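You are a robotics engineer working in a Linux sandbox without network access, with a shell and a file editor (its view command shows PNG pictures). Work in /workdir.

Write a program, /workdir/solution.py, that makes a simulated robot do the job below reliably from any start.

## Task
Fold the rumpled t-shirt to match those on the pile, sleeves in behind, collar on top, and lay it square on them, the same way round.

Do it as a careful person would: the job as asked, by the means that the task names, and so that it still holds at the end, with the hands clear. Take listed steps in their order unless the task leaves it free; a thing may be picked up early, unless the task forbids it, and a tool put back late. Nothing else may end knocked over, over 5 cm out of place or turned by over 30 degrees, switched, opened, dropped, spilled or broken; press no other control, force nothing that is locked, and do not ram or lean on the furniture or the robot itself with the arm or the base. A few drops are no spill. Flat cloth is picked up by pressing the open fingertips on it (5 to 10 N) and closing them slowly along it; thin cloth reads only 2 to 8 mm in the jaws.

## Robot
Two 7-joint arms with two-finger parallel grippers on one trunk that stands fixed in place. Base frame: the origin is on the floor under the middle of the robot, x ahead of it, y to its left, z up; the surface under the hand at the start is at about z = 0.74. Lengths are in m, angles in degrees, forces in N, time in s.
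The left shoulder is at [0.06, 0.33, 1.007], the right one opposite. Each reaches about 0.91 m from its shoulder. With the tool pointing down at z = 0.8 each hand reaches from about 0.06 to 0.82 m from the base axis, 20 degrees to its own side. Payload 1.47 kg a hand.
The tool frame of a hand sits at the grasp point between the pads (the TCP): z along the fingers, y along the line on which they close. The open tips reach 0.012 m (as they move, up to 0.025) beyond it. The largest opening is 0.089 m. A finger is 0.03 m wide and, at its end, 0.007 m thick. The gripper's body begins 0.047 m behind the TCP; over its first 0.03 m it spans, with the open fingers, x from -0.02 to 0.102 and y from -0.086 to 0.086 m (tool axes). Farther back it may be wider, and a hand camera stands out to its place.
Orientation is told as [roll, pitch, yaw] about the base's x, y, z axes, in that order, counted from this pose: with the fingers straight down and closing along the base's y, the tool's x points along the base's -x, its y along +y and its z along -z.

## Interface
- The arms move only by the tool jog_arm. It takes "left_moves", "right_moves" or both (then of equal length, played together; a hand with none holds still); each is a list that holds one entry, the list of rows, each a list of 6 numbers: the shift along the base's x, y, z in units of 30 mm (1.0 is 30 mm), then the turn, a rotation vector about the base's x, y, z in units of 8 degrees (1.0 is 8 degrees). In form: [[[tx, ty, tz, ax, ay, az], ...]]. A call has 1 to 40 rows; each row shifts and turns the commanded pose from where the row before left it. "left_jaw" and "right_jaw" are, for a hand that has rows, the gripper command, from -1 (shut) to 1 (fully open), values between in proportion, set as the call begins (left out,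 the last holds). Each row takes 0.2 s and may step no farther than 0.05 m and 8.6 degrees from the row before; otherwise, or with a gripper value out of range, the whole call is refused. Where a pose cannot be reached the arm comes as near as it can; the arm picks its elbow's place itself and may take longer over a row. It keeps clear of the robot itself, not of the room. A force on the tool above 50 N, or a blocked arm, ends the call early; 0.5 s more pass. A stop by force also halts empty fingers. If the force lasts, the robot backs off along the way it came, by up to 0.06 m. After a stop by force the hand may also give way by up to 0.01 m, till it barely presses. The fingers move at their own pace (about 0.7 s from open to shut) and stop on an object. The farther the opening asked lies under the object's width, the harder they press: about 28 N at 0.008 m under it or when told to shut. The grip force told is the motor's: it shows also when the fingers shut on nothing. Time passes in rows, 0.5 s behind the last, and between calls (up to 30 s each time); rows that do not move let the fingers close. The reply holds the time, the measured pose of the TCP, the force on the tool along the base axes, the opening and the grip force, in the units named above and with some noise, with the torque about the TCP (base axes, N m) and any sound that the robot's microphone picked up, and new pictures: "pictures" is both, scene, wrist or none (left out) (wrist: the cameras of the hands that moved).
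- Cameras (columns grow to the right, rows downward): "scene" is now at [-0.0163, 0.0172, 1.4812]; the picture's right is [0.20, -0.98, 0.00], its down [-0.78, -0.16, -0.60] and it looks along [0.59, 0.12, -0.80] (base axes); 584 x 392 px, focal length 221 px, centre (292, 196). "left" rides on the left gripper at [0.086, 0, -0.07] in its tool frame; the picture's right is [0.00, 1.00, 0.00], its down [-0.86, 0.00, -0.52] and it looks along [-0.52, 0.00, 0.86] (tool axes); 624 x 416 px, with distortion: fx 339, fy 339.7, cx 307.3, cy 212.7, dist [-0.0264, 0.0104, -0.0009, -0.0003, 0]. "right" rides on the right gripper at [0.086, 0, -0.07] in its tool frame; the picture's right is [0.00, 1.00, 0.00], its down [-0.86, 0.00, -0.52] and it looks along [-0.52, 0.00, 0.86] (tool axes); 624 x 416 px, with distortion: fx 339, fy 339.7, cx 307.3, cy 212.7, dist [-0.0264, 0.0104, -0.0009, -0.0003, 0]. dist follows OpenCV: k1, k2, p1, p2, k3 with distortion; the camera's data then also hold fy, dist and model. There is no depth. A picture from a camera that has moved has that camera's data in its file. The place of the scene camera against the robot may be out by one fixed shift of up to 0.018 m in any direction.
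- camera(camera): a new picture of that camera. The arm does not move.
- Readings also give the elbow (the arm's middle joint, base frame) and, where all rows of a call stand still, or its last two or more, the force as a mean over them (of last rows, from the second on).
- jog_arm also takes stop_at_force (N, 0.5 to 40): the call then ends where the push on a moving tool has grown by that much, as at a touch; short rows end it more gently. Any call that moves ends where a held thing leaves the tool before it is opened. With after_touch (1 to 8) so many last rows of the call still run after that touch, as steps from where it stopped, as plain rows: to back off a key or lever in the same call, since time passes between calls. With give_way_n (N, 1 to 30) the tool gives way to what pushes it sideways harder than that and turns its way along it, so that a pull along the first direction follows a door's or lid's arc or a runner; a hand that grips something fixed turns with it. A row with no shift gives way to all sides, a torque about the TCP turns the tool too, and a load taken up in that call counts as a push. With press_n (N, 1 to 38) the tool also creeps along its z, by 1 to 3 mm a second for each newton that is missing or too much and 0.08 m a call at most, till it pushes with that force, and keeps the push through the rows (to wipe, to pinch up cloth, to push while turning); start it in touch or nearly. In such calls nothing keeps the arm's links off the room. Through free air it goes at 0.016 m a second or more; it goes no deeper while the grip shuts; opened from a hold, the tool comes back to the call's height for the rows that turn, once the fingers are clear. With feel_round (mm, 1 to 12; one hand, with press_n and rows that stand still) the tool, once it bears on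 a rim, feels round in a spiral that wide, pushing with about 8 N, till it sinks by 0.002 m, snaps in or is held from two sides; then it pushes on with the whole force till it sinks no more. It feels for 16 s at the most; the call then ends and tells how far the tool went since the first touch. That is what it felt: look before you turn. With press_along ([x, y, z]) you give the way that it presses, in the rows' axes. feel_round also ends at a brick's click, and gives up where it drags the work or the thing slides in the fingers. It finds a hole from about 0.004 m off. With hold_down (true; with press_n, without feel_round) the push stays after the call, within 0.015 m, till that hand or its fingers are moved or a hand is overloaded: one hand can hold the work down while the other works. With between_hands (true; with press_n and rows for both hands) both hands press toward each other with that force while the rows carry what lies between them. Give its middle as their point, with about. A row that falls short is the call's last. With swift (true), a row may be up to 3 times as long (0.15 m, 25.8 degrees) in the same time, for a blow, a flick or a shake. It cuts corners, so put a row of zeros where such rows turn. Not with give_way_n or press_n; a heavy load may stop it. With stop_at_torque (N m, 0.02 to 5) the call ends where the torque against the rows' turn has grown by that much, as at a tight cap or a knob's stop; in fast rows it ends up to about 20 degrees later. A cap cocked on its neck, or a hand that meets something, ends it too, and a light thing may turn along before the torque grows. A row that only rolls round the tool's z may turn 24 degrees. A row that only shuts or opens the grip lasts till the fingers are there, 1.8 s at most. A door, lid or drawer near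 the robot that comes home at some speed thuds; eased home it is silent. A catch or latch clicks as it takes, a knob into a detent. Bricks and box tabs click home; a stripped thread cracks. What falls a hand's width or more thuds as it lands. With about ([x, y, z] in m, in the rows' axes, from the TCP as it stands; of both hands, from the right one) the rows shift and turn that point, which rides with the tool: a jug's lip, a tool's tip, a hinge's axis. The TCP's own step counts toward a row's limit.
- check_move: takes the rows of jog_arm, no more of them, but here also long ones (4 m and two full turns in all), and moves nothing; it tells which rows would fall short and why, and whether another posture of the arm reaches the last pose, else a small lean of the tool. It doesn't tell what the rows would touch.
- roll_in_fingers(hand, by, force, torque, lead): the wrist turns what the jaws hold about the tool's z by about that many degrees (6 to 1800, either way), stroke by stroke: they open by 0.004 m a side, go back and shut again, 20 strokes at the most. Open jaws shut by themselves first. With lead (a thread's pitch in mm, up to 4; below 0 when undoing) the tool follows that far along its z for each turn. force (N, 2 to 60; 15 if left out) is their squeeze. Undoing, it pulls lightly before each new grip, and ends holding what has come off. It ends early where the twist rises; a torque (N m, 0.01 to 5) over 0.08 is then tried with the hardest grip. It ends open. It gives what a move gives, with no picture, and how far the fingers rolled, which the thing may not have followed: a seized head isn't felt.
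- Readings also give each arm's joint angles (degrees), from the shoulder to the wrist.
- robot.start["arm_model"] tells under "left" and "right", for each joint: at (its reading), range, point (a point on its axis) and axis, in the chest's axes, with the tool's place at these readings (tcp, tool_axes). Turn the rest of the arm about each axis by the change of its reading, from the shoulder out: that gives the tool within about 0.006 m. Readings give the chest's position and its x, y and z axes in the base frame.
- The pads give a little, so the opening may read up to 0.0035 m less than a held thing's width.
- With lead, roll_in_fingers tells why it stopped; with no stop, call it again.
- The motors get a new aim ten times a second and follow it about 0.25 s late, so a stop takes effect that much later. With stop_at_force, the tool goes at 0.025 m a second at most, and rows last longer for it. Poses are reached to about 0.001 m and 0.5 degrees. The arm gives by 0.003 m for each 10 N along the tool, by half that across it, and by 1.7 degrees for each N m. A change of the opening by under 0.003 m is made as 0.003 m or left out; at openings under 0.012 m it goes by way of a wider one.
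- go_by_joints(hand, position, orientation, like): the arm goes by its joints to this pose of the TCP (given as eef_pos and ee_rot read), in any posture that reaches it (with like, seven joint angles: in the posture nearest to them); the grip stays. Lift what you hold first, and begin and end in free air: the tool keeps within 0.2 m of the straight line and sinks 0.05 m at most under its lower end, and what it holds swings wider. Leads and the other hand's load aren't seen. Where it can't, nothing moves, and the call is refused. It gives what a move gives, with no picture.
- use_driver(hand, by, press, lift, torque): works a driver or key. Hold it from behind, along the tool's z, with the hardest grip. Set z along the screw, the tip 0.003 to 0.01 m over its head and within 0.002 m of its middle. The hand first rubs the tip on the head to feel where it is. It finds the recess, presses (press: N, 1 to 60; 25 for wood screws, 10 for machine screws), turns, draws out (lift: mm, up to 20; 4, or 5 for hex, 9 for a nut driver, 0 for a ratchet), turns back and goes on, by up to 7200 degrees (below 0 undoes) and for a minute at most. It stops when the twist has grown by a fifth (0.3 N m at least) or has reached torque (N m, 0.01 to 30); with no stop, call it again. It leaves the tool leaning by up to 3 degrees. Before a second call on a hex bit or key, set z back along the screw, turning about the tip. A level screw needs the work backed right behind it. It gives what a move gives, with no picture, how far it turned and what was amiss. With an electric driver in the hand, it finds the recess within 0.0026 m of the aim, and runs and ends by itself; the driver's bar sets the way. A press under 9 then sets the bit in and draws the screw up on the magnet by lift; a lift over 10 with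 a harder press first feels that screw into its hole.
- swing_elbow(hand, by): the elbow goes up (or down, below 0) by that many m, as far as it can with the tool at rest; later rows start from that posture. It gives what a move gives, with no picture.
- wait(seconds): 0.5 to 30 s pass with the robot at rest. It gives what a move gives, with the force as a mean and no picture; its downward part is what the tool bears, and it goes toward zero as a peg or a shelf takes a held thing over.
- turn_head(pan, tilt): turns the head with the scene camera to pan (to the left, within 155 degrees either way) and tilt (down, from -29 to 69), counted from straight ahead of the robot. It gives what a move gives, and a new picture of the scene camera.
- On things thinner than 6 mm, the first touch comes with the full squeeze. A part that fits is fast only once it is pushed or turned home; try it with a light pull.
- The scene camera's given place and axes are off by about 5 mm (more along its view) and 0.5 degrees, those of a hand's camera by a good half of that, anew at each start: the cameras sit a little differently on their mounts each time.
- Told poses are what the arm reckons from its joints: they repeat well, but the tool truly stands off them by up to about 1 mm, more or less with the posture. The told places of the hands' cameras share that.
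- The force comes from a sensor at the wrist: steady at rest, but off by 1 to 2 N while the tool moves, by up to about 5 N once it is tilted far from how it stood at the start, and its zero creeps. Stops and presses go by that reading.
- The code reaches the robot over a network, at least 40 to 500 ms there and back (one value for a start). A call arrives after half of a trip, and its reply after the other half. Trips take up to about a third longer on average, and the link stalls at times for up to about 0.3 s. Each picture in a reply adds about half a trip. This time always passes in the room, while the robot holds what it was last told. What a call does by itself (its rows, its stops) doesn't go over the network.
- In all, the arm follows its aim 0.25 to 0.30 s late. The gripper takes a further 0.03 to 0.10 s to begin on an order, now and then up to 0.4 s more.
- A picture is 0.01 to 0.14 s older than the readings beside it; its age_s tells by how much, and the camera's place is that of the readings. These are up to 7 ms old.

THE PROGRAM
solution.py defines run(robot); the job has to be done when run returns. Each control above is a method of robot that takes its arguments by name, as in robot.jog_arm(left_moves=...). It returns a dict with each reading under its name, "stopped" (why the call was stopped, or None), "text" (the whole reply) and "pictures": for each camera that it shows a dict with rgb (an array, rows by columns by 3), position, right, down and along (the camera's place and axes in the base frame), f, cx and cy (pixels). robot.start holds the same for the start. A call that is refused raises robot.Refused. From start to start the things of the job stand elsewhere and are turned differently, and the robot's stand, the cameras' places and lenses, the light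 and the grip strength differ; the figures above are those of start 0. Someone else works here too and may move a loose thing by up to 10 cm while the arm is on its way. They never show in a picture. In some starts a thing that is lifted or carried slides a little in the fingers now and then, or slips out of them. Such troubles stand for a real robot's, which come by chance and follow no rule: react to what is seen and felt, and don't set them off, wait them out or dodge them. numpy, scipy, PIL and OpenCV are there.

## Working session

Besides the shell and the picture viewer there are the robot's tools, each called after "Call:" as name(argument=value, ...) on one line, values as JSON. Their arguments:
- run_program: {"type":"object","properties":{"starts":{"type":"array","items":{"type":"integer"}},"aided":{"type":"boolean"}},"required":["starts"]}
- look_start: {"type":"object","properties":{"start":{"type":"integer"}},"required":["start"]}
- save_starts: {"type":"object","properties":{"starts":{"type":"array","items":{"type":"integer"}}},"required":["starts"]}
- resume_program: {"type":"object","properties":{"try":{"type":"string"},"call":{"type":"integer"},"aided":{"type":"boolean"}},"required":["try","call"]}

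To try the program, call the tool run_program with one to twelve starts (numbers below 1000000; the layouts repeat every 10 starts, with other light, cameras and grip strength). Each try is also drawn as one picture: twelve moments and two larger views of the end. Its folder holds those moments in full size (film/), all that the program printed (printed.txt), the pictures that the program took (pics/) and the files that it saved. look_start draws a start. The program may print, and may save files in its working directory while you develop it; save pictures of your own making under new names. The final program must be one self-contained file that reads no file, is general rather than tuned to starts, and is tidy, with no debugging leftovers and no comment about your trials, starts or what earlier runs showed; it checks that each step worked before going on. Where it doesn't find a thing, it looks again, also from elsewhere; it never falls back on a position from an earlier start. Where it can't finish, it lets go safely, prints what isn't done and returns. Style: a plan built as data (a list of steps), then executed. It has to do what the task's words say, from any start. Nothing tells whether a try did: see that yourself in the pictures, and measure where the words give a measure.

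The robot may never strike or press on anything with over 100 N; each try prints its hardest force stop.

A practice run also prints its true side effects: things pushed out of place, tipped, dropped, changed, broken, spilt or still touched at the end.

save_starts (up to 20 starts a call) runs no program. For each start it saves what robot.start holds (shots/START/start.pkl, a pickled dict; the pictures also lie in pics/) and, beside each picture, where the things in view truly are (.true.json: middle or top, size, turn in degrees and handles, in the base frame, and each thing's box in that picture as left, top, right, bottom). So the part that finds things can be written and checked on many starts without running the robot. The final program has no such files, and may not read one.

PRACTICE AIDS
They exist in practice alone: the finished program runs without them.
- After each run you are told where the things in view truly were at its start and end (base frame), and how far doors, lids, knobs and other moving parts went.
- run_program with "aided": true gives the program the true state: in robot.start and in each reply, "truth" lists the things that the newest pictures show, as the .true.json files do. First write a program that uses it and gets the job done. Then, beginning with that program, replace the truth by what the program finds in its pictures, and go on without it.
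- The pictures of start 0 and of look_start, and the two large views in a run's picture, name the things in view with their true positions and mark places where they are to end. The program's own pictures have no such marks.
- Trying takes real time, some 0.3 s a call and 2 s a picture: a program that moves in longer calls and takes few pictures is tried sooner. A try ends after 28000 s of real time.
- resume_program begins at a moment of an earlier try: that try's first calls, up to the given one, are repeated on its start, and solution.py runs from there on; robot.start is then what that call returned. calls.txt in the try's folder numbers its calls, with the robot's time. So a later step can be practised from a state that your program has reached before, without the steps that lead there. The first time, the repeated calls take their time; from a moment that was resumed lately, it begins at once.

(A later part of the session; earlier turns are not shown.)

```bash
cd /workdir/dev && cat b2_see.py
```

```text
# ---------------------------------------------------------------- seeing

def to_cell(xy):
    xy = np.asarray(xy, float)
    return np.stack([(MAP_Y - xy[..., 1]) / RES, (MAP_X - xy[..., 0]) / RES], -1)


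def to_place(cell):
    cell = np.asarray(cell, float)
    return np.stack([MAP_X - cell[..., 1] * RES, MAP_Y - cell[..., 0] * RES], -1)


GRID = to_place(np.dstack(np.meshgrid(np.arange(MAP_SHAPE[1]), np.arange(MAP_SHAPE[0]))))


def project(camera, points):
    d = points - camera["position"]
    depth = np.maximum(d @ camera["along"], 1e-3)
    x, y = np.clip(d @ camera["right"] / depth, -3, 3), np.clip(d @ camera["down"] / depth, -3, 3)
    k1, k2, p1, p2, k3 = camera.get("dist", np.zeros(5))
    r = x * x + y * y
    grow = 1 + r * (k1 + r * (k2 + r * k3))
    x, y = x * grow + 2 * p1 * x * y + p2 * (r + 2 * x * x), y * grow + p1 * (r + 2 * y * y) + 2 * p2 * x * y
    return (camera["f"] * x + camera["cx"]).astype(np.float32), (camera.get("fy", camera["f"]) * y + camera["cy"]).astype(np.float32)


def disc(radius):
    n = 2 * int(round(radius / RES)) + 1
    return cv2.getStructuringElement(cv2.MORPH_ELLIPSE, (n, n))


def grown(mask, by):
    return (cv2.dilate if by > 0 else cv2.erode)(mask.astype(np.uint8), disc(abs(by))) > 0


def blobs(mask, least):
    """The connected parts of a mask that have at least that area, largest first."""
    labels, count = ndimage.label(mask)
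    sizes = np.bincount(labels.ravel())[1:] * RES ** 2
    return [labels == i + 1 for i in np.argsort(-sizes) if sizes[i] >= least]


def area(mask):
    return mask.sum() * RES ** 2


def outline(mask):
    contours = cv2.findContours(mask.astype(np.uint8), cv2.RETR_EXTERNAL, cv2.CHAIN_APPROX_NONE)[0]
    return to_place(max(contours, key=len)[:, 0])


class View:
    """One picture, mapped on the level plane at height z and sorted into wood, cloth and print."""

    def __init__(self, camera, z=TABLE + 0.005):
        self.camera = camera
        picture = cv2.GaussianBlur(camera["rgb"], (0, 0), 0.7).astype(np.float32) + 1
        r, g, b = np.moveaxis(picture, 2, 0)
        hue = (g - b) / np.maximum(r - b, 1)
        warm = (r > 1.1 * g) & (g > 1.25 * b) & (g > 35)
        wooden = warm & (hue > np.percentile(hue[warm], 85) - 0.1) if warm.sum() > 500 else np.ones_like(warm)
        picture *= np.array([165, 125, 75], np.float32) / np.median(picture[wooden], 0)
        u, v = project(camera, np.dstack([GRID, np.full(MAP_SHAPE, z)]))
        self.rgb = cv2.remap(picture, u, v, cv2.INTER_LINEAR)
        r, g, b = np.moveaxis(self.rgb, 2, 0)
        self.seen = r > 0
        self.hue = (g - b) / np.maximum(r - b, 1)
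        vivid = (r - b > 0.3 * r) & (r > 45)
        self.wood = vivid & (self.hue >= 0.45) & (self.hue < 0.72)
        orange = vivid & (self.hue < 0.45) & (self.hue > 0.2)
        orange = grown(grown(orange, -0.004), 0.006) & orange
        blue = self.seen & (g - b < 0.22 * (r - b) + 2) & (r < 1.75 * g) & (r > 0.95 * g) & (g > 30) & (r > 1.1 * g)
        self.cloth = ndimage.binary_fill_holes(orange | (blue & grown(grown(orange, 0.016), -0.016))) & ~grown(grown(self.wood, -0.004), 0.004)
        inner, blueness = grown(self.cloth, -0.008), b / np.maximum(r, 1)
        self.print = inner & (blueness > np.median(blueness[inner]) + 0.1) & (self.hue < np.median(self.hue[inner]) - 0.03) if inner.any() else inner

    def creases(self, region):
        """The area of the shadows that ridges cast within a region of cloth."""
        inside = (region & grown(self.cloth, -0.014)).astype(np.float32)
        light = np.log(np.maximum(self.rgb[..., 0], 1)) * inside
        wide, narrow = (cv2.GaussianBlur(light, (0, 0), s) / np.maximum(cv2.GaussianBlur(inside, (0, 0), s), 1e-3) for s in (8, 1.5))
        return area((wide - narrow) * inside > 0.06)


class Bench:
    """The table's front edge, the wall, the pile and the free room beside it."""

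    def __init__(self, views):
        wood = np.any([grown(grown(v.wood | v.cloth, -0.008), 0.008) for v in views], 0)
        top = blobs(wood, 0.2)
        cloths = blobs(views[0].cloth, 0.012)
        if not top or not cloths:
            raise Trouble("the table with the shirts is not in view")
        top = top[0]
        self.pile_mask = max(cloths, key=lambda m: area(m) / cv2.contourArea(cv2.convexHull(outline(m).astype(np.float32))) + 20 * area(m & views[0].print))
        pile = GRID[self.pile_mask]
        self.pile_at = pile.mean(0)
        self.left = pile[:, 1].min()
        columns = top[:, (GRID[0, :, 1] < self.left) & (GRID[0, :, 1] > self.left - 0.6)]
        self.front = np.median([GRID[c, 0, 0].min() for c in columns.T if c.any()])
        rows = top[np.abs(GRID[:, 0, 0] - self.pile_at[0]) < 0.1]
        self.wall = np.median([GRID[0, r, 1].max() for r in rows if r.any()])
        strip = (GRID[..., 0] > self.front + 0.04) & (GRID[..., 0] < self.front + 0.45) & (GRID[..., 1] < self.left - 0.05)
        clutter = strip & np.all([~grown(v.wood | grown(v.cloth, 0.01), 0.002) for v in views], 0)
        self.right = max([GRID[m][:, 1].max() for m in blobs(clutter, 2e-4)], default=self.left - 0.75)
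        self.middle = (self.left + self.right) / 2
```

```bash
cd /workdir/dev && cat b3_fit.py
```

```text
# The flat shirt's half outline (across, up from the hem) and the names of its corners
HALF = {"hem": (0.172, 0), "armpit": (0.172, 0.287), "cuff": (0.213, 0.275), "tip": (0.268, 0.372), "shoulder": (0.16, 0.432), "neck": (0.057, 0.484)}
SHAPE = np.array([(v, u) for u, v in HALF.values()] + [(0.473, 0)] + [(v, -u) for u, v in reversed(HALF.values())])


def spaced(polygon, step):
    closed = np.r_[polygon, polygon[:1]]
    along = np.r_[0, np.cumsum(np.linalg.norm(np.diff(closed, axis=0), axis=1))]
    at = np.arange(0, along[-1], step)
    return np.c_[np.interp(at, along, closed[:, 0]), np.interp(at, along, closed[:, 1])]


def turned(points, degrees):
    c, s = toward(degrees)
    return np.asarray(points) @ np.array([[c, s], [-s, c]])


def drawn(polygon):
    return cv2.fillPoly(np.zeros(MAP_SHAPE, np.uint8), [np.round(to_cell(polygon) * 8).astype(np.int32)], 1, shift=3) > 0


class Fit:
    """The flat shirt's outline, laid and gently bent onto a mask. Its own x runs from hem to neck."""

    KNOTS = np.array([(v, u) for v in np.linspace(0, 0.48, 5) for u in np.linspace(-0.26, 0.26, 5)])

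    def __init__(self, mask, angle, left=1, right=-1, sleeves=1.0):
        self.shape = np.clip(SHAPE, [0, right], [1, left])
        model, edge = spaced(self.shape, 0.012), spaced(outline(mask), 0.012)
        self.angle, self.origin = angle, edge.mean(0) - turned(model.mean(0), angle)
        self.bend = np.zeros((len(self.KNOTS), 2))
        for stiffness in (1e3,) * 8 + (30, 30, 10, 10, 3, 3, 1, 1, 1, 1):
            gaps = np.linalg.norm(self.place(model)[:, None] - edge, axis=2)
            own, seen = np.r_[model, model[gaps.argmin(0)]], np.r_[edge[gaps.argmin(1)], edge]
            weights = np.where((own[:, 0] > 0.255) & (np.abs(own[:, 1]) > 0.135), sleeves, 1)
            here, there = (np.average(points, 0, weights) for points in (own, seen))
            a, b = (own - here) * weights[:, None], seen - there
            self.angle = heading([(a * b).sum(), (a[:, 0] * b[:, 1] - a[:, 1] * b[:, 0]).sum()])
            self.origin = there - turned(here, self.angle)
            basis = self.basis(own)
            self.bend = np.linalg.solve(basis.T @ basis + stiffness * np.eye(len(self.KNOTS)), basis.T @ (seen - self.rigid(own)))
        gaps = np.linalg.norm(self.place(model)[:, None] - edge, axis=2)
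        self.miss = math.sqrt(np.mean(np.r_[gaps.min(0), gaps.min(1)] ** 2))
        self.warp = math.sqrt(np.mean((self.place(model) - self.rigid(model)) ** 2) * 2)
        flat = drawn(self.rigid(self.shape))
        self.overlap = (flat & mask).sum() / (flat | mask).sum()
        self.edge = outline(mask)

    @classmethod
    def best(cls, mask):
        return min((cls(mask, angle) for angle in range(0, 360, 30)), key=lambda f: f.miss + 0.3 * f.warp)

    def basis(self, own):
        return np.exp(-np.sum((np.asarray(own)[..., None, :] - self.KNOTS) ** 2, -1) / (2 * 0.11 ** 2))

    def rigid(self, own):
        return self.origin + turned(own, self.angle)

    def own(self, xy):
        return turned(xy - self.origin, -self.angle)

    def place(self, own):
        return self.rigid(own) + self.basis(own) @ self.bend

    def corner(self, name, side):
        """Where the outline juts out at that corner of the shirt; side is +1 for the left as seen from the hem."""
        u, v = HALF[name]
        at = self.place([v, side * u])
        out = unit(at - self.place([v + (0.05 if name == "hem" else -0.02), side * (u - 0.05)]))
        near = self.edge[np.linalg.norm(self.edge - at, axis=1) < 0.05]
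        return near[np.argmax(near @ out)] if len(near) else at

    def tip(self, side):
        """The outermost point of a sleeve, in the shirt's own axes."""
        own = self.own(self.edge)
        return own[np.argmax(side * own[:, 1] + 0.3 * own[:, 0] - (own[:, 0] < 0.28))]


class Box:
    """The rectangle that a folded shirt fills. Its own x runs between its sides, about along the given heading."""

    def __init__(self, mask, angle):
        self.edge = outline(mask)
        angles = angle + np.arange(-30, 30.1, 0.5)
        span = lambda a: np.percentile(turned(self.edge, -a), [8, 92], axis=0)
        angle = min(angles, key=lambda a: np.ptp(span(a), axis=0).prod())
        x, y = (turned(self.edge, -angle) - span(angle).mean(0)).T
        sides = [(np.abs(x) <= 0.3 * np.ptp(x)) & (side * y >= 0) for side in (1, -1)]
        left, right = (heading([1, np.polyfit(x[side], y[side], 1)[0]]) for side in sides)
        self.angle, self.flare = angle + (left + right) / 2, (left - right) / 2
        self.size, self.middle = np.ptp(span(self.angle), axis=0), turned(span(self.angle).mean(0), self.angle)
        self.jut = np.max(np.abs(self.own(self.edge)) - self.size / 2)

    def own(self, xy):
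        return turned(xy - self.middle, -self.angle)

    def place(self, own):
        return self.middle + turned(own, self.angle)
```

```bash
cd /workdir/dev && cat b4_hands.py dbg.py
```

```text
# ---------------------------------------------------------------- moving

def part(routes, first, last=None):
    return {h: r[first:last] for h, r in routes.items()}


class Hands:
    """Both arms: planned routes, pinches and releases."""

    def __init__(self, robot):
        self.robot = robot
        self.now = robot.start
        self.arm = {h: Arm(h, robot.start) for h in HANDS}
        self.wall = 0.54
        self.yaw = {h: 180 for h in HANDS}

    def call(self, name, **arguments):
        try:
            reply = getattr(self.robot, name)(**arguments)
        except self.robot.Refused as refusal:
            raise Trouble(f"{name} was refused: {refusal}") from None
        self.now = {**self.now, **reply}
        return reply

    def pose(self, hand):
        turn = Rotation.from_euler("xyz", self.now[hand + "_ee_rot"], degrees=True)
        fingers = turn.apply([0, 0, -1.0])
        lean = unit(fingers[:2]) * math.degrees(math.acos(np.clip(-fingers[2], -1, 1)))
        yaw = (rotation(pose((0, 0), 0, 0, lean)).inv() * turn).as_rotvec(degrees=True)[2]
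        place = self.now[hand + "_eef_pos"]
        return pose(place, place[2], self.yaw[hand] + wrapped(yaw - self.yaw[hand]), lean)

    def joints(self, hand):
        return np.radians(self.now[hand + "_joint angles"])

    def holds(self, hand, least=0.0002):
        return least < self.now[hand + "_opening"] < 0.02

    def prepare(self, choices):
        """Picks the first of the routes that runs clear, and brings the hands to its head; returns it turned to suit."""
        least, best = 5, None
        for routes in choices:
            risk, postures = plan(self.arm, routes, self.wall, {h: self.joints(h) for h in HANDS})
            log("risk", round(risk, 2), {h: (int(t), np.degrees(q).round().tolist()) for h, (t, q) in postures.items()})
            if risk < least:
                least, best = risk, (routes, postures)
            if risk < 1.5:
                break
        if best is None:
            raise Trouble("the arms have no clear way for that")
        routes, postures = best
        routes = {h: [p + TURN * postures[h][0] for p in r] for h, r in routes.items()}
        for h, (_, q) in postures.items():
            self.go_by_joints(h, routes[h][0], q)
        return routes

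    def go_by_joints(self, hand, p, like):
        for _ in range(2):
            if np.abs(self.joints(hand) - like).max() > 0.25 or np.linalg.norm(self.pose(hand)[:3] - p[:3]) > 0.01:
                self.call("go_by_joints", hand=hand, position=p[:3].tolist(), like=np.degrees(like).tolist(),
                          orientation=rotation(p).as_euler("xyz", degrees=True).tolist())
        self.yaw[hand] = p[3]

    def move(self, routes, jaws=None, speed=0.24, rest=0, pictures="none", **options):
        """Plays each hand's list of poses together, going on where a call falls short; speed is in m/s."""
        for _ in range(4):
            steps = subdivide({h: [self.pose(h), *r] for h, r in routes.items()}, speed * 0.2, 8.3 * np.clip(speed / 0.25, 1, 3))
            played = part(steps, 0, 41 - rest)
            rows = {h: np.c_[np.diff(s[:, :3], axis=0) / 0.03, (rotation(s[1:]) * rotation(s[:-1]).inv()).as_rotvec(degrees=True) / 8]
                    for h, s in played.items()}
            reply = self.call("jog_arm", **{h + "_moves": [r.tolist() + [[0.0] * 6] * rest] for h, r in rows.items()},
                              **{h + "_jaw": jaw(w) for h, w in (jaws or {}).items()}, swift=speed > 0.25, pictures=pictures, **options)
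            gaps = np.max([np.linalg.norm(s[:, :3] - self.pose(h)[:3], axis=1) for h, s in played.items()], 0)
            done = len(gaps) - 1 if gaps[-1] < 0.012 else gaps.argmin()
            self.yaw.update({h: s[done, 3] for h, s in played.items()})
            routes, speed = part(steps, done + 1), min(speed, 0.24)
            if reply["stopped"] or not all(len(r) for r in routes.values()):
                break
        return reply

    def reach(self, routes, jaws=None, **options):
        """A move that has to arrive."""
        reply = self.move(routes, jaws, **options)
        if reply["stopped"] or any(np.linalg.norm(self.pose(h)[:3] - r[-1][:3]) > 0.025 for h, r in routes.items()):
            raise Trouble(f"a move ended early ({reply['stopped'] or 'out of reach'})")
        return reply

    def carry(self, routes, **options):
        """A move through which the hands have to keep their hold."""
        reply = self.reach(routes, **options)
        if not all(self.holds(h) for h in routes):
            raise Trouble("the cloth is not in the fingers")
        return reply

    def stay(self, hands, rows, jaws=None, **options):
        return self.call("jog_arm", **{h + "_moves": [[[0.0] * 6] * rows] for h in hands},
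                         **{h + "_jaw": jaw(w) for h, w in (jaws or {}).items()}, **options)

    def press(self, hands, force=6, jaws=None, **options):
        return self.stay(hands, 3, jaws, press_n=force, press_along=DOWNWARD, **options)

    def pinch(self, hands):
        """Presses the open fingertips on the cloth and closes them along it; returns the hands that caught too little."""
        self.press(hands)
        self.press(hands, jaws={h: 0 for h in hands})
        return [h for h in hands if not self.holds(h, 0.0014)]


# ---- development only
import time, pickle, os
_LOG = open("log.txt", "w")
def log(*a):
    print(*a, file=_LOG, flush=True)
_call = Hands.call
_N = [0]
def _logged(self, name, **k):
    t = time.time(); o = _call(self, name, **k); _N[0] += 1; l = self.now
    log(_N[0], name, "t", l["time"], "real %.1f" % (time.time() - t), "stop", o.get("stopped"),
        *[f"|{h[0]} {l[h+'_eef_pos']} {l[h+'_ee_rot']} F{l[h+'_wrist_force']} o{l[h+'_opening']} g{l[h+'_gripper_force']} E{l[h+'_elbow']} J{l[h+'_joint angles']}" for h in HANDS])
    extra = [x for x in o["text"].split("\n") if ":" not in x[:28] and not x.startswith(("stopped", "left joints allow", "right joints allow"))]
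    if extra: log("   text", extra)
    for t in o.get("truth", []) or []:
        if "own_corners" in t: log("   truth", {a: t[a] for a in t if a not in ("name", "box")})
        elif 'folded' in t['name'] and o.get('pictures'): log('   piletruth', {a: t[a] for a in t if a not in ('name', 'box')})
    for c, p in (o.get("pictures") or {}).items():
        cv2.imwrite(f"c{_N[0]:03d}_{c}.png", p["rgb"][:, :, ::-1])
        pickle.dump({a: b for a, b in p.items() if a != "rgb"}, open(f"c{_N[0]:03d}_{c}.pkl", "wb"))
    return o
Hands.call = _logged
def true_shirt(hands):
    t = [t for t in hands.now.get("truth", []) or [] if "own_corners" in t]
    return t[0] if t else None
SIG = {34534837: 0, 41533838: 1, 36714396: 2, 42553994: 3, 40404372: 4, 38333853: 5, 49104623: 6, 37214599: 7, 42044628: 8, 50534125: 9, 41784452: 10, 41714580: 11, 39224499: 12, 36434781: 13, 37943668: 14, 38324075: 15, 45663870: 16, 36774629: 17, 49963896: 18, 37034082: 19}
def start_no(robot):
    return SIG.get(round(robot.start["left_eef_pos"][0]*1e4)*10000+round(robot.start["right_eef_pos"][0]*1e4), 0)
```

```bash
cd /workdir/dev && cat b5_job.py
```

```text
# ---------------------------------------------------------------- the job

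NARROW, WIDE = 0.03, 0.045   # openings for a pinch at a flat edge and on thick cloth


class Job:
    def __init__(self, robot):
        self.hands = Hands(robot)
        self.arm = self.hands.arm
        self.near, self.middle = 0.33, 0.03
        self.slack = 1.0
        self.laid_by = None
        self.on_pile = False

    # ---- looking

    def views(self, back=0.0):
        for h in HANDS:
            p = pose((self.near + 0.01 - back, self.middle + SIDE[h] * (0.17 + back)), 1.3 + back, 180, (42, 0))
            swings = np.array([0, -0.05, 0.05, -0.1, 0.1])
            q = self.arm[h].postures(np.tile(p, (len(swings), 1)), swings)
            self.hands.go_by_joints(h, p, q[np.argmin(self.arm[h].risk(q, self.hands.wall - 0.03) + np.abs(swings))])
        pictures = self.hands.stay(HANDS, 1, {h: JAW_SPAN for h in HANDS}, pictures="wrist")["pictures"]
        return [View(pictures[h]) for h in HANDS]

    def survey(self):
        self.bench = b = Bench(self.views())
        self.hands.wall, self.near, self.middle = b.wall, max(b.front + 0.02, 0.33), b.middle
        self.centre = float(np.clip(0, b.right + 0.3, b.left - 0.3))
        log("bench", np.round([b.front, b.wall, b.left, b.right], 3))
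        self.pile, self.pile_print = self.see_pile()
        self.width = self.pile.size[1] + 0.009
        self.look()

    def see_pile(self):
        at = self.bench.pile_at
        p = pose((max(at[0] - 0.1, 0.36), at[1] - 0.06), 1.12, 180, (30, 6))
        p = self.hands.prepare([{"left": [p, p + UP * 0.01]}])["left"][0]
        view = View(self.hands.reach({"left": [p]}, {"left": JAW_SPAN}, rest=2, pictures="wrist")["pictures"]["left"], TABLE + 0.03)
        mask = min(blobs(view.cloth, 0.02), key=lambda m: np.linalg.norm(GRID[m].mean(0) - at))
        box, mark = Box(mask, 0), GRID[mask & view.print].mean(0)
        log("pile", box.middle.round(3), box.size.round(3), box.angle, round(box.jut, 3), "print", mark.round(3))
        return box, mark

    def look(self):
        self.seen = a, b = self.views()
        found = blobs((a.cloth | b.cloth) & ~a.wood & ~b.wood & ~grown(self.bench.pile_mask, 0.01), 0.01)
        if not found:
            raise Trouble("the shirt is not in view")
        self.mask = found[0]
        self.print = self.mask & grown(a.print, 0.004) & b.print
        self.face_up = area(self.print) > 5e-4
        log("area", round(area(self.mask), 4), "print", round(area(self.print), 4))

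    def creases(self, region):
        return np.mean([view.creases(region & grown(self.mask, -0.014)) for view in self.seen])

    def inward(self, xy):
        near = self.mask & (np.linalg.norm(GRID - xy, axis=2) < 0.05)
        return unit(GRID[near if near.any() else self.mask].mean(0) - xy)

    def bulk(self, xy):
        return area(self.mask & (np.linalg.norm(GRID - xy, axis=2) < 0.08))

    def edge_grip(self, xy, out, inset):
        """The point that far inside the outline, on the line through xy along the heading `out`."""
        line = xy + np.outer(np.arange(-0.05, 0.05, 0.001), toward(out))
        cells = np.clip(np.round(to_cell(line)).astype(int), 0, np.array(MAP_SHAPE[::-1]) - 1)
        inside = line[self.mask[cells[:, 1], cells[:, 0]]]
        return (inside[-1] if len(inside) else xy) - toward(out) * inset

    # ---- handling

    def aloft(self, hand, p):
        """A pose above p in free air, on the hand's own side."""
        side = SIDE[hand]
        y = min(side * max(side * p[1], side * self.middle + 0.16), self.hands.wall - 0.2)
        return self.arm[hand].leaning((np.clip(p[0], 0.44, 0.66), y), TABLE + 0.27, p[3])

    def approach(self, choices, width):
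        """Picks one of the routes and lowers the fingers to its head; returns it."""
        whole = lambda h, r: [self.aloft(h, r[0]), r[0] + UP * 0.06, *r, r[-1] + UP * 0.06, self.aloft(h, r[-1])]
        routes = self.hands.prepare({h: whole(h, r) for h, r in routes.items()} for routes in choices)
        self.hands.reach(part(routes, 0, 2), {h: width for h in routes}, speed=0.45)
        self.hands.reach({h: [r[2] + UP * 0.008] for h, r in routes.items()})
        return part(routes, 2, -2)

    def take(self, choices, width):
        """Pinches the cloth at the head of one of the routes; returns the rest of it."""
        routes = self.approach(choices, width)
        missed = self.hands.pinch(list(routes))
        if missed:
            log("MISSED", missed)
            deeper = {h: routes[h][0] + np.r_[self.inward(routes[h][0][:2]) * 0.008, 0.008, 0, 0, 0] for h in missed}
            self.hands.stay(missed, 2, {h: 0.02 for h in missed})
            self.hands.reach({h: [routes[h][0] + UP * 0.03] for h in missed})
            self.hands.reach({h: [p + UP * 0.03, p + UP * 0.03, p] for h, p in deeper.items()}, {h: width + 0.012 for h in missed})
            if self.hands.pinch(missed):
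                raise Trouble("a pinch caught no cloth")
        return part(routes, 1)

    def let_go(self, ways, width=0.035):
        """Opens the fingers and leaves, at first along the ways."""
        ends = {h: (self.hands.pose(h), np.r_[way, 0, 0, 0, 0]) for h, way in ways.items()}
        self.hands.move({h: [p, p, p + on + UP * 0.005, p + on + UP * 0.06] for h, (p, on) in ends.items()}, {h: width for h in ways})
        self.hands.reach({h: [self.aloft(h, p)] for h, (p, _) in ends.items()}, speed=0.45)

    def free_hands(self):
        """After a mishap: puts down on the table what the hands hold, and lifts them clear."""
        high = [h for h in HANDS if self.hands.holds(h) and self.hands.pose(h)[2] > TABLE + 0.2]
        low = [h for h in HANDS if self.hands.pose(h)[2] < TABLE + 0.2]
        if len(high) == 1:
            hand, other = high[0], HANDS[high[0] == "left"]
            p = self.hands.pose(other)
            self.hands.move({other: [self.arm[other].leaning((0.42, self.middle + SIDE[other] * 0.28), 1.2, p[3])]}, {other: WIDE})
            self.hands.move(self.lay_routes({hand: self.hands.pose(hand)[3]}, 0.08, self.middle, 0.46))
        elif high:
            span = min(np.linalg.norm(self.hands.pose("left")[:3] - self.hands.pose("right")[:3]), 0.3)
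            self.hands.move(self.lay_routes({h: self.hands.pose(h)[3] for h in HANDS}, span, self.middle, 0.42))
        if high or low:
            self.let_go({h: (0, 0) for h in high or low})
        self.laid_by = None

    # ---- spreading

    def lay_routes(self, yaws, span, y, length, away=False):
        """From the hanging shirt to the end of laying it down, toward the robot or away from it."""
        at = lambda x, z: {h: self.arm[h].leaning((x, y + SIDE[h] * span / 2), z, yaw) for h, yaw in yaws.items()}
        far, high = self.near + length + 0.06, TABLE + length + 0.04
        if away:
            edge = max(self.bench.front + 0.005, 0.3)
            end = min(max(self.bench.front + 0.025, 0.3), 0.405) + 0.44
            stops = [at(0.5, high), at(edge - 0.06, TABLE + 0.52), at(edge + 0.01, TABLE + 0.41), at(end - 0.08, TABLE + 0.09), at(end, TABLE + 0.045)]
        else:
            while not all(self.arm[h].reaches(p) for h, p in at(far, high).items()):
                far -= 0.01
            stops = [at(0.5, high), at(far, high), at(far - 0.07, high - 0.09), at(self.near + 0.1, TABLE + 0.09), at(self.near + 0.02, TABLE + 0.045)]
        return {h: [s[h] for s in stops] for h in yaws}

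    def spread(self, choices, y, length, width, away=False):
        """Holds the shirt up by two points, draws them taut and lays it down. A choice gives each hand's place and closing heading."""
        def routes_for(grips):
            line = grips["left"][0] - grips["right"][0]
            poses = {h: self.arm[h].pinch_pose(xy, closing, width) for h, (xy, closing) in grips.items()}
            lay = self.lay_routes({h: p[3] + wrapped(90 - heading(line)) for h, p in poses.items()}, np.linalg.norm(line), y, length, away)
            return {h: [p, self.arm[h].leaning(p[:2], TABLE + 0.14, p[3]), *lay[h]] for h, p in poses.items()}

        routes = self.take(map(routes_for, choices), width)
        self.hands.carry(part(routes, 0, 2), speed=0.4)
        self.hands.move({h: [self.arm[h].leaning((r[1][0], y + SIDE[h] * 0.33), r[1][2], r[1][3])] for h, r in routes.items()}, stop_at_force=3)
        if not all(self.hands.holds(h) for h in HANDS):
            raise Trouble("the cloth slipped out of the fingers")
        span = np.linalg.norm(self.hands.pose("left")[:3] - self.hands.pose("right")[:3]) - 0.012
        log("span", span)
        self.hands.carry(self.lay_routes({h: r[1][3] for h, r in routes.items()}, span, y, length, away))
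        self.let_go({h: (V["retreat"] if away else -0.02, 0) for h in HANDS}, 0.03 if away else 0.06)

    def open_out(self):
        """Spreads the shirt by its two farthest ends or, after that, by one of them and the corner that hung lowest."""
        edge = outline(self.mask & (GRID[..., 0] > self.bench.front + 0.005))[::2]
        low = edge[edge[:, 0] < self.near + 0.09]
        if self.laid_by is None or not len(low):
            gaps = np.linalg.norm(edge[:, None] - edge, axis=2)
            ends, keep = edge[list(np.unravel_index(gaps.argmax(), gaps.shape))], HANDS
        else:
            old = [low[np.argmax(SIDE[h] * low[:, 1] - 0.5 * low[:, 0])] for h in self.laid_by]
            ends = [edge[edge[:, 0].argmax()], min(old, key=self.bulk)]
            keep = [HANDS[int(ends[0][1] < ends[1][1])]]
        left, right = sorted((p + self.inward(p) * 0.022 for p in ends), key=lambda p: -p[1])
        y = self.middle - 0.05 * sum(SIDE[h] for h in keep)
        self.laid_by = None
        self.spread([{"left": (a, heading(a - b) + turn), "right": (b, heading(a - b) + turn)} for a, b in ((left, right), (right, left)) for turn in (90, 0)], y, 0.42, WIDE)
        self.laid_by = keep

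    def is_spread(self):
        self.fit = fit = fitlog(Fit.best(self.mask))
        hem = np.linalg.norm(fit.corner("hem", 1) - fit.corner("hem", -1))
        log("hem", round(hem, 3))
        return fit.overlap > 0.72 and hem > 0.3

    def draw_sleeve(self):
        """Pinches the tip of the shorter sleeve and draws it out flat."""
        fit = self.fit
        side = min((1, -1), key=lambda s: s * fit.tip(s)[1])
        own = fit.own(fit.edge)
        tip = own[np.argmax(side * own[:, 1] + V["tipward"] * own[:, 0] - (side * own[:, 1] < 0.16))]
        goal = fit.rigid([HALF["tip"][1], side * (HALF["tip"][0] - 0.008)])
        xy = fit.rigid(tip) + self.inward(fit.rigid(tip)) * 0.012
        log("draw", side, tip, xy, goal)

        def routes_for(hand, slant):
            arm = self.arm[hand]
            grip = arm.pinch_pose(xy, fit.angle + slant * side, NARROW)
            return {hand: [grip, arm.leaning(xy, TABLE + 0.05, grip[3]), arm.leaning(goal, TABLE + 0.04, grip[3])]}

        hands = HANDS if xy[1] > self.middle else HANDS[::-1]
        routes = self.take((routes_for(h, slant) for h in hands for slant in (50, 90)), NARROW)
        self.hands.carry(routes, speed=0.12)
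        self.let_go({h: unit(goal - xy) * 0.015 for h in routes})

    def lay_out(self):
        """Holds the shirt up by its hem and lays it face down, with the collar toward the robot."""
        side = 1 if self.face_up else -1
        a, b = (self.fit.corner("hem", s) for s in (side, -side))
        across = heading(a - b)
        down = across + 90 * side
        by_sides = {h: (self.edge_grip(xy - toward(down) * 0.014, out, 0.008), across) for h, xy, out in zip(HANDS, (a, b), (across, across + 180))}
        by_hem = {h: (self.edge_grip(xy - toward(across) * SIDE[h] * 0.011, down, 0.008), down) for h, xy in zip(HANDS, (a, b))}
        self.laid_by = None
        self.spread([by_sides, by_hem][::V["hem"]], self.centre, 0.46, NARROW, away=True)

    def is_flat(self, slack=1.0):
        if not self.is_spread() or self.face_up:
            return False
        fit, slack = self.fit, slack * self.slack
        body = drawn(fit.rigid(np.array([[0, -0.172], [0, 0.172], [0.42, 0.172], [0.42, -0.172]])))
        bare, creases = area(body & ~self.mask) / area(body), self.creases(grown(body, -0.026))
        log("flat bare %.3f creases %.0f" % (bare, creases * 1e4), "tips", fit.tip(1).round(3), fit.tip(-1).round(3))
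        return (abs(wrapped(fit.angle - 180)) < 8 * slack and bare < 0.055 * slack and creases < 0.0042 * slack
                and abs(fit.rigid([0.24, 0])[1] - self.centre) < 0.06 and fit.rigid([0.48, 0])[0] > self.bench.front - 0.03)

    def short_sleeves(self):
        return [side for side in (1, -1) if side * self.fit.tip(side)[1] < 0.243]

    def sleeves_open(self):
        self.fit = Fit(self.mask, self.fit.angle)
        return not self.short_sleeves()

    def sweep(self):
        """Strokes open the cuffs that lie folded on top, while the other hand holds the shirt down."""
        stops = (0.125, 0.37, 0.006), (0.21, 0.365, 0.006), (0.265, 0.36, 0.008)
        routes = self.approach([{h: [pose(self.fit.rigid([v, -SIDE[h] * u]), TABLE + 0.025 + z, self.fit.angle) for u, v, z in stops] for h in HANDS}], 0)
        for side in self.short_sleeves():
            other, hand = HANDS[::side]
            self.hands.press([other], 4, hold_down=True)
            self.hands.reach(part({hand: routes[hand]}, 0, 1))
            self.hands.move(part({hand: routes[hand]}, 1), speed=0.1, **V["guard"])
            self.hands.reach({hand: [self.hands.pose(hand) + UP * 0.05, routes[hand][0] + UP * 0.05, routes[hand][0] + UP * 0.008]})
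        self.let_go({h: (0, 0) for h in HANDS}, 0)

    def turn_out(self):
        """Lifts a sleeve till the cuff under it hangs free, sets it down with the cuff outward and draws it flat."""
        fit, side = self.fit, self.short_sleeves()[0]
        hand, out, slant = HANDS[side > 0], toward(fit.angle + 90 * side), fit.angle + 75 * side
        grip = self.arm[hand].pinch_pose(self.edge_grip(fit.rigid(fit.tip(side) - [0.008, 0]), slant, 0.012), slant, NARROW)
        way = {"a": ((-0.005, 0.04), (-0.02, 0.085), (-0.025, 0.05), (-0.07, 0.018)), "b": ((-0.01, 0.05), (-0.03, 0.11), (-0.03, 0.06), (-0.08, 0.02))}[V["unroll"]]
        routes = self.take([{hand: [grip] + [grip + np.r_[out * d, z, 0, 0, 0] for d, z in way]}], NARROW)
        self.hands.carry(routes, speed=0.12)
        self.let_go({hand: (0, 0)})
        self.look()
        if not self.sleeves_open():
            self.draw_sleeve()

    # ---- folding

    def fold_over(self, choices, width, rise, least=0.01):
        """Carries the cloth over in an arc. A choice gives each hand's place, closing heading, least lean and goal."""
        def route(hand, xy, closing, lean, goal):
            arm, height = self.arm[hand], max(rise * np.linalg.norm(goal - xy) / 2 - 0.015, least)
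            grip = arm.pinch_pose(xy, closing, width, lean)
            arc = (0.08, 0.4), (0.28, 0.85), (0.5, 1), (0.72, 0.85), (0.92, 0.4), (1, 0)
            return [grip] + [arm.leaning(xy + (goal - xy) * f, TABLE + 0.04 + up * height, grip[3], lean) for f, up in arc]

        routes = self.take(({h: route(h, *grip) for h, grip in grips.items()} for grips in choices), width)
        self.hands.carry(routes, speed=0.16)
        self.let_go({h: unit(r[-1][:2] - r[0][:2]) * 0.015 for h, r in routes.items()}, 0.04)

    def fold_side(self, side):
        """Folds one side, with its sleeve, onto the back."""
        fit, (own, other) = self.fit, HANDS[::-side]
        out, tip = fit.angle + 90 * side, fit.tip(side)
        mirrored = lambda xy: fit.rigid(fit.own(xy) * [1, -1] + [0, side * (self.width + 0.016)])

        def grips(up, slant, lean):
            hem = self.edge_grip(fit.corner("hem", side) + toward(fit.angle) * up, out, 0.008)
            cuff = self.edge_grip(fit.rigid(tip - [0.004, 0]), fit.angle + slant * side, 0.012)
            return {other: (cuff, fit.angle + slant * side, lean, mirrored(cuff)), own: (hem, out, 0, mirrored(hem))}

        choices = (grips(up, *cuff) for up in (0.022, 0.05, 0.08) for cuff in ((50, 25), (50, 35), (35, 35)))
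        self.fold_over(choices, NARROW, 0.75, 0.01 if abs(tip[1]) > 0.235 else 0.05)

    def side_folded(self, side):
        half = self.width / 2
        fit = fitlog(Fit(self.mask, self.fit.angle, half if side > 0 else 1, -half))
        own = fit.own(fit.edge)
        own = own[(own[:, 0] > 0.02) & (own[:, 0] < 0.42) & (side * own[:, 1] > 0)]
        jut, dent = (side * own[:, 1]).max() - half, half - (side * own[:, 1]).min()
        log("side jut %.3f dent %.3f" % (jut, dent))
        if fit.overlap < 0.85 or jut > 0.018 * self.slack or dent > 0.024 * self.slack or self.face_up:
            return False
        self.fit = fit
        return True

    def fold_collar(self):
        """Folds the collar end over onto the hem, so that the chest comes on top."""
        box = boxlog(Box(self.mask, self.fit.angle - 180))
        own = box.own(box.edge)
        neck, hem = np.percentile(own[:, 0], [0.5, 94])
        sides = lambda a, b: np.percentile(own[(own[:, 0] > a) & (own[:, 0] < b), 1], [20, 80])
        top, bottom, deep = sides(neck + 0.04, neck + 0.09), sides(hem - 0.1, hem - 0.03), 0.036
        log("collar", top, bottom, neck, hem)

        def grip(side, slant):
            y = side * (np.ptp(top) / 2 - 0.012)
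            return (box.place([neck + deep, top.mean() + y]), box.angle - side * slant, 0,
                    box.place([hem - V["short"] - deep, bottom.mean() + y + side * 0.004 + V["shift"]]))

        self.fold_over(({h: grip(SIDE[h], slant) for h in HANDS} for slant in (25, 0, 45)), 0.036, 0.45)

    def is_packet(self):
        self.box = box = boxlog(Box(self.mask, wrapped(self.fit.angle - 180)))
        if not self.face_up:
            return False
        log("packet print", box.own(GRID[self.print].mean(0)).round(3), "creases %.0f" % (self.creases(~grown(self.print, 0.012)) * 1e4))
        return np.all(np.abs(box.size - [0.243, self.width]) < 0.035 * self.slack) and box.jut < 0.03 * self.slack

    # ---- stacking

    def tow(self):
        """Draws the folded shirt by a corner of its fold onto the pile, on a curve that leaves it square."""
        box, pile, arm, ray = self.box, self.pile, self.arm["left"], 139
        out = toward(box.angle + ray)
        corner = box.edge[np.argmax((box.edge - box.middle) @ out - 3 * np.abs((box.edge - box.middle) @ turned(out, 90)))]
        start = corner - out * V["tow"][1]
        grip, lever = arm.pinch_pose(start, heading(out), V["tow"][0]) + UP * 0.006, np.linalg.norm(start - box.middle)
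        back = 0.009 / lever
        ways = np.array([out, toward(pile.angle + ray)])
        ends = box.middle - ways[0] * back, pile.place(box.own(start) + V["offset"]) - ways[1] * (back + lever)
        curve = CubicHermiteSpline([0, 1], ends, ways * np.linalg.norm(ends[1] - ends[0]))
        route, t = [grip], np.linspace(0, 1, 7)
        for rear, way in zip(curve(t), curve(t, 1)):
            xy = rear + unit(way) * (back + lever)
            gap = np.max(np.abs(pile.own(xy)) - pile.size / 2)
            z = min(np.interp(gap, [0.05, 0.13], [0.115, 0.05]), 0.08 + 2.5 * np.linalg.norm(rear - ends[1]))
            lean = np.interp(self.hands.wall - xy[1], [0.09, 0.25], [22, 0])
            route.append(arm.leaning(xy, TABLE + z, grip[3] + wrapped(heading(way) - heading(out))) + [0, 0, 0, 0, 0, lean])
        log("tow", np.round(route, 3)[:, :4].tolist())
        self.hands.carry(self.take([{"left": route}], V["tow"][0]), speed=0.6)
        self.let_go({"left": (0, 0)})
        self.on_pile = True

    def is_stacked(self):
        return self.on_pile

    def attempt(self, step):
        log("STEP", step.name)
        try:
            step.act(self)
        except Trouble as trouble:
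            log("TROUBLE", trouble)
            self.free_hands()
        if self.on_pile:
            self.see_pile()
        else:
            self.look()


def fitlog(f):
    log("fit", f.origin.round(3), round(f.angle, 1), "miss %.4f warp %.4f overlap %.3f" % (f.miss, f.warp, f.overlap))
    return f


def boxlog(b):
    log("box", b.middle.round(3), b.size.round(3), round(b.angle, 1), "fill %.2f jut %.3f" % (b.fill, b.jut))
    return b


# A step is tried while the shirt is ready for it and until it is done. One that is not needed may be left undone.
Step = namedtuple("Step", "name ready act done tries needed")
still_flat = partial(Job.is_flat, slack=1.4)
left_folded, right_folded = (partial(Job.side_folded, side=s) for s in (-1, 1))
PLAN = [
    Step("spread the shirt out", lambda job: True, Job.open_out, Job.is_spread, 5, True),
    Step("draw out the sleeve that it hung by", lambda job: job.laid_by and V["draw"], Job.draw_sleeve, Job.sleeves_open, 1, False),
    Step("lay it face down", Job.is_spread, Job.lay_out, Job.is_flat, 3, True),
    Step("stroke the cuffs open", still_flat, Job.sweep, Job.sleeves_open, 1, False),
    Step("turn out cuffs that lie underneath", still_flat, Job.turn_out, Job.sleeves_open, 1, False),
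    Step("fold the left side in", still_flat, partial(Job.fold_side, side=-1), left_folded, 2, True),
    Step("fold the right side in", left_folded, partial(Job.fold_side, side=1), right_folded, 2, True),
    Step("fold the collar end over", right_folded, Job.fold_collar, Job.is_packet, 2, True),
    Step("lay it on the pile", Job.is_packet, Job.tow, Job.is_stacked, 3, True),
]


def execute(job):
    """Goes through the plan, starting afresh where a step goes wrong. Returns the name of the step left undone, if any."""
    for _ in range(V["passes"]):
        for step in PLAN:
            tries = 0
            while not (done := step.done(job)) and tries < step.tries and step.ready(job):
                job.attempt(step)
                tries += 1
                if _N[0] > V["calls"]:
                    return step.name
            if step.needed and not done:
                break
        else:
            return None
        log("AFRESH", step.name)
        job.slack += 0.1
        if tries == step.tries:
            job.attempt(PLAN[0])
    return step.name


V = dict(passes=3, calls=230, retreat=0.035, hem=1, draw=1, tipward=0.8, guard=dict(stop_at_force=5), unroll="a", short=0.005, shift=-0.012, tow=(0.045, 0.02), offset=np.array([0.008, -0.01]))


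def run(robot):
    try:
        k = start_no(robot)
        V.update(hem=[1, -1][k % 2], draw=k % 3 != 0, unroll="ab"[k // 2 % 2], guard=[dict(stop_at_force=5), {}][k // 6 % 2], tow=[(0.045, 0.02), (0.034, 0.014)][k // 2 % 2])
        log("variant", V)
        job = Job(robot)
        job.survey()
        log("END", execute(job))
    except Exception:
        import traceback
        log("ERR", traceback.format_exc())
```

```bash
cd /workdir/dev && cat x_stack.py resume.py
```

```text
PILE_TOP = TABLE + 0.041

def tip_at(arm, xy, z, yaw, least=0):
    p = arm.leaning(xy, z + 0.02, yaw, least)
    p[:3] = np.r_[xy, z] - rotation(p).apply([0, 0, -0.02])
    return p

def slide_pile(self, way, angles):
    side = np.sign(way[-1][1] - way[0][1])
    slope = (way[-1] - way[0])[0] / abs((way[-1] - way[0])[1])
    face = np.array([0.004 - 0.11 * slope, -side * V["face"][int(side > 0)]])
    at = lambda xy, angle: pose(xy + turned(face, angle), TABLE + V["z"], 90 + angle + V["twist"][int(side > 0)], (0, 8))
    route = [at(way[0] - [0, side * 0.01], angles[0])] + [at(xy, angles[1]) for xy in way[1:]]
    log("slide", np.round(route, 3).tolist())
    self.hands.wall += 0.03
    routes = self.approach([{"left": route}], JAW_SPAN)
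    self.hands.wall -= 0.03
    self.hands.reach(part(routes, 0, 1))
    self.hands.reach(part(routes, 1), speed=V["push"])
    self.let_go({"left": (0, -side * 0.012)}, JAW_SPAN)

def stack(self):
    box, pile = self.box, self.pile
    def route(h, ray):
        arm, out = self.arm[h], toward(box.angle + 139 * SIDE[h])
        corner = box.edge[np.argmax((box.edge - box.middle) @ out - 3 * np.abs((box.edge - box.middle) @ turned(out, 90)))]
        start = corner - out * V["tow"][1]
        grip = arm.pinch_pose(start, box.angle + ray * SIDE[h], V["tow"][0]) + UP * 0.006
        (x0, y), yaw = box.own(start), grip[3] + pile.angle - box.angle
        lay = [tip_at(arm, pile.place([x, y]), PILE_TOP + z, yaw) for x, z in V["lay"] + [(x0 + V["end"], 0.022)]]
        return [grip, tip_at(arm, start, TABLE + 0.06, grip[3]), *lay]
    routes = self.take(({h: route(h, ray) for h in HANDS} for ray in V["rays"]), V["tow"][0])
    log("stack", {h: np.round(r, 3).tolist() for h, r in routes.items()})
    self.hands.carry(routes, speed=V["speed"])
    self.let_go({h: (-0.0, 0) for h in HANDS})

def pile_view(self, at):
    p = pose((max(at[0] - 0.1, 0.36), at[1] - 0.06), 1.12, 180, (30, 6))
    p = self.hands.prepare([{"left": [p, p + UP * 0.01]}])["left"][0]
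    self.hands.reach({"left": [p]}, {"left": JAW_SPAN}, rest=2, pictures="wrist")

def experiment(robot):
    J = resumed(robot, V["L"])
    J.look()
    J.box = box = boxlog(Box(J.mask, 0))
    home = J.pile.middle.copy()
    station = box.place([-box.size[0] / 2 - 0.155, 0])
    station[0] = min(station[0], home[0])
    slide_pile(J, [home, np.array([station[0], station[1] + 0.24]), station], (0, box.angle))
    a, b = (View(v.camera, TABLE + 0.03) for v in J.views())
    J.pile = pile = boxlog(Box(blobs(a.cloth & b.cloth & (GRID[..., 0] < station[0] + 0.145), 0.02)[0], 0))
    stack(J)
    J.views()
    slide_pile(J, [pile.middle, home], (pile.angle, 0))
    pile_view(J, home)
V.update(L=1, z=0.017, twist=(0, 0), end=0.0, push=0.14, face=(0.125, 0.125), rays=(139, 160, 180), speed=0.16, lay=[(0.12, 0.05), (0.0, 0.055), (-0.06, 0.04)])


# ---- resume harness
ARM0 = {'arm_model': {'left': {'at': [51.68, -31.92, -17.38, 121.56, -9.06, 89.19, -143.02], 'range': [[-175.0, 175.0], [-116.0, 118.0], [-175.0, 175.0], [-3.0, 181.0], [-175.0, 175.0], [-95.0, 178.0], [-175.0, 175.0]], 'point': [[0.06, 0.33, 0.0], [0.06, 0.33, 0.0], [-0.0361, 0.4515, 0.2487], [0.0026, 0.4279, 0.2752], [0.2846, 0.2313, 0.3468], [0.2846, 0.2313, 0.3468], [0.3453, 0.1856, 0.2498]], 'axis': [[0.0, 0.0, -1.0], [0.7845, 0.6201, 0.0], [0.3279, -0.4148, -0.8488], [0.5914, 0.7907, -0.158], [-0.7993, 0.6007, 0.0142], [0.6008, 0.7994, -0.0005], [0.0003, 0.0004, 1.0]], 'slides': [False, False, False, False, False, False, False], 'tcp': [0.3453, 0.1855, 0.1], 'tool_axes': [[-1.0, -0.0009, 0.0003], [-0.0009, 1.0, -0.0004], [-0.0003, -0.0004, -1.0]]}, 'right': {'at': [24.33, 0.55, 4.17, 104.36, -0.06, 75.12, -151.56], 'range': [[-175.0, 175.0], [-116.0, 118.0], [-175.0, 175.0], [-3.0, 181.0], [-175.0, 175.0], [-95.0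, 178.0], [-175.0, 175.0]], 'point': [[0.06, -0.33, 0.0], [0.06, -0.33, 0.0], [0.0626, -0.3288, 0.293], [0.1087, -0.3038, 0.2925], [0.4171, -0.1363, 0.2793], [0.4171, -0.1363, 0.2793], [0.4838, -0.1001, 0.1823]], 'axis': [[0.0, 0.0, 1.0], [-0.412, 0.9112, 0.0], [0.0087, 0.0039, 1.0], [-0.4772, 0.8788, 0.0007], [0.8491, 0.4613, -0.2572], [-0.4775, 0.8786, -0.0004], [-0.0002, -0.0005, -1.0]], 'slides': [False, False, False, False, False, False, False], 'tcp': [0.4838, -0.1002, 0.0325], 'tool_axes': [[-1.0, -0.0013, 0.0002], [-0.0013, 1.0, -0.0005], [-0.0002, -0.0005, -1.0]]}}, 'chest position': [-0.0001, -0.0001, 1.0071]}
LAY = {0:(0.35,0.69,(0.555,0.507),-0.33),4:(0.35,0.69,(0.555,0.507),-0.33),1:(0.40,0.79,(0.604,0.607),-0.23),2:(0.25,0.69,(0.454,0.507),-0.33),3:(0.25,0.59,(0.454,0.407),-0.43),5:(0.30,0.54,(0.504,0.357),-0.48),6:(0.35,0.79,(0.555,0.607),-0.23),7:(0.30,0.79,(0.504,0.607),-0.23),8:(0.30,0.79,(0.504,0.607),-0.23),9:(0.20,0.54,(0.404,0.357),-0.48)}
def resumed(robot, L):
    class P:
        start = {**ARM0, **robot.start}
        def __getattr__(s, k): return getattr(robot, k)
    J = Job(P()); f, w, p, r = LAY[L]
    rect = np.array([[-.114, -.104], [.114, -.104], [.114, .104], [-.114, .104]])
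    class B: front = f; wall = w; left = p[1] - 0.11; right = r; pile_at = np.array(p); middle = (left + r) / 2; pile_mask = drawn(rect * 1.25 + p + [0.01, 0.03])
    J.bench = b = B; J.hands.wall, J.near, J.middle = w, max(f + 0.02, 0.33), b.middle
    J.width = 0.216; J.centre = float(np.clip(0, b.right + 0.3, b.left - 0.3))
    J.pile = Box(drawn(rect + p + [0, 0.003]), 0)
    return J
def run(robot):
    try:
        log("variant", V)
        experiment(robot)
    except Exception:
        import traceback
        log("ERR", traceback.format_exc())
```

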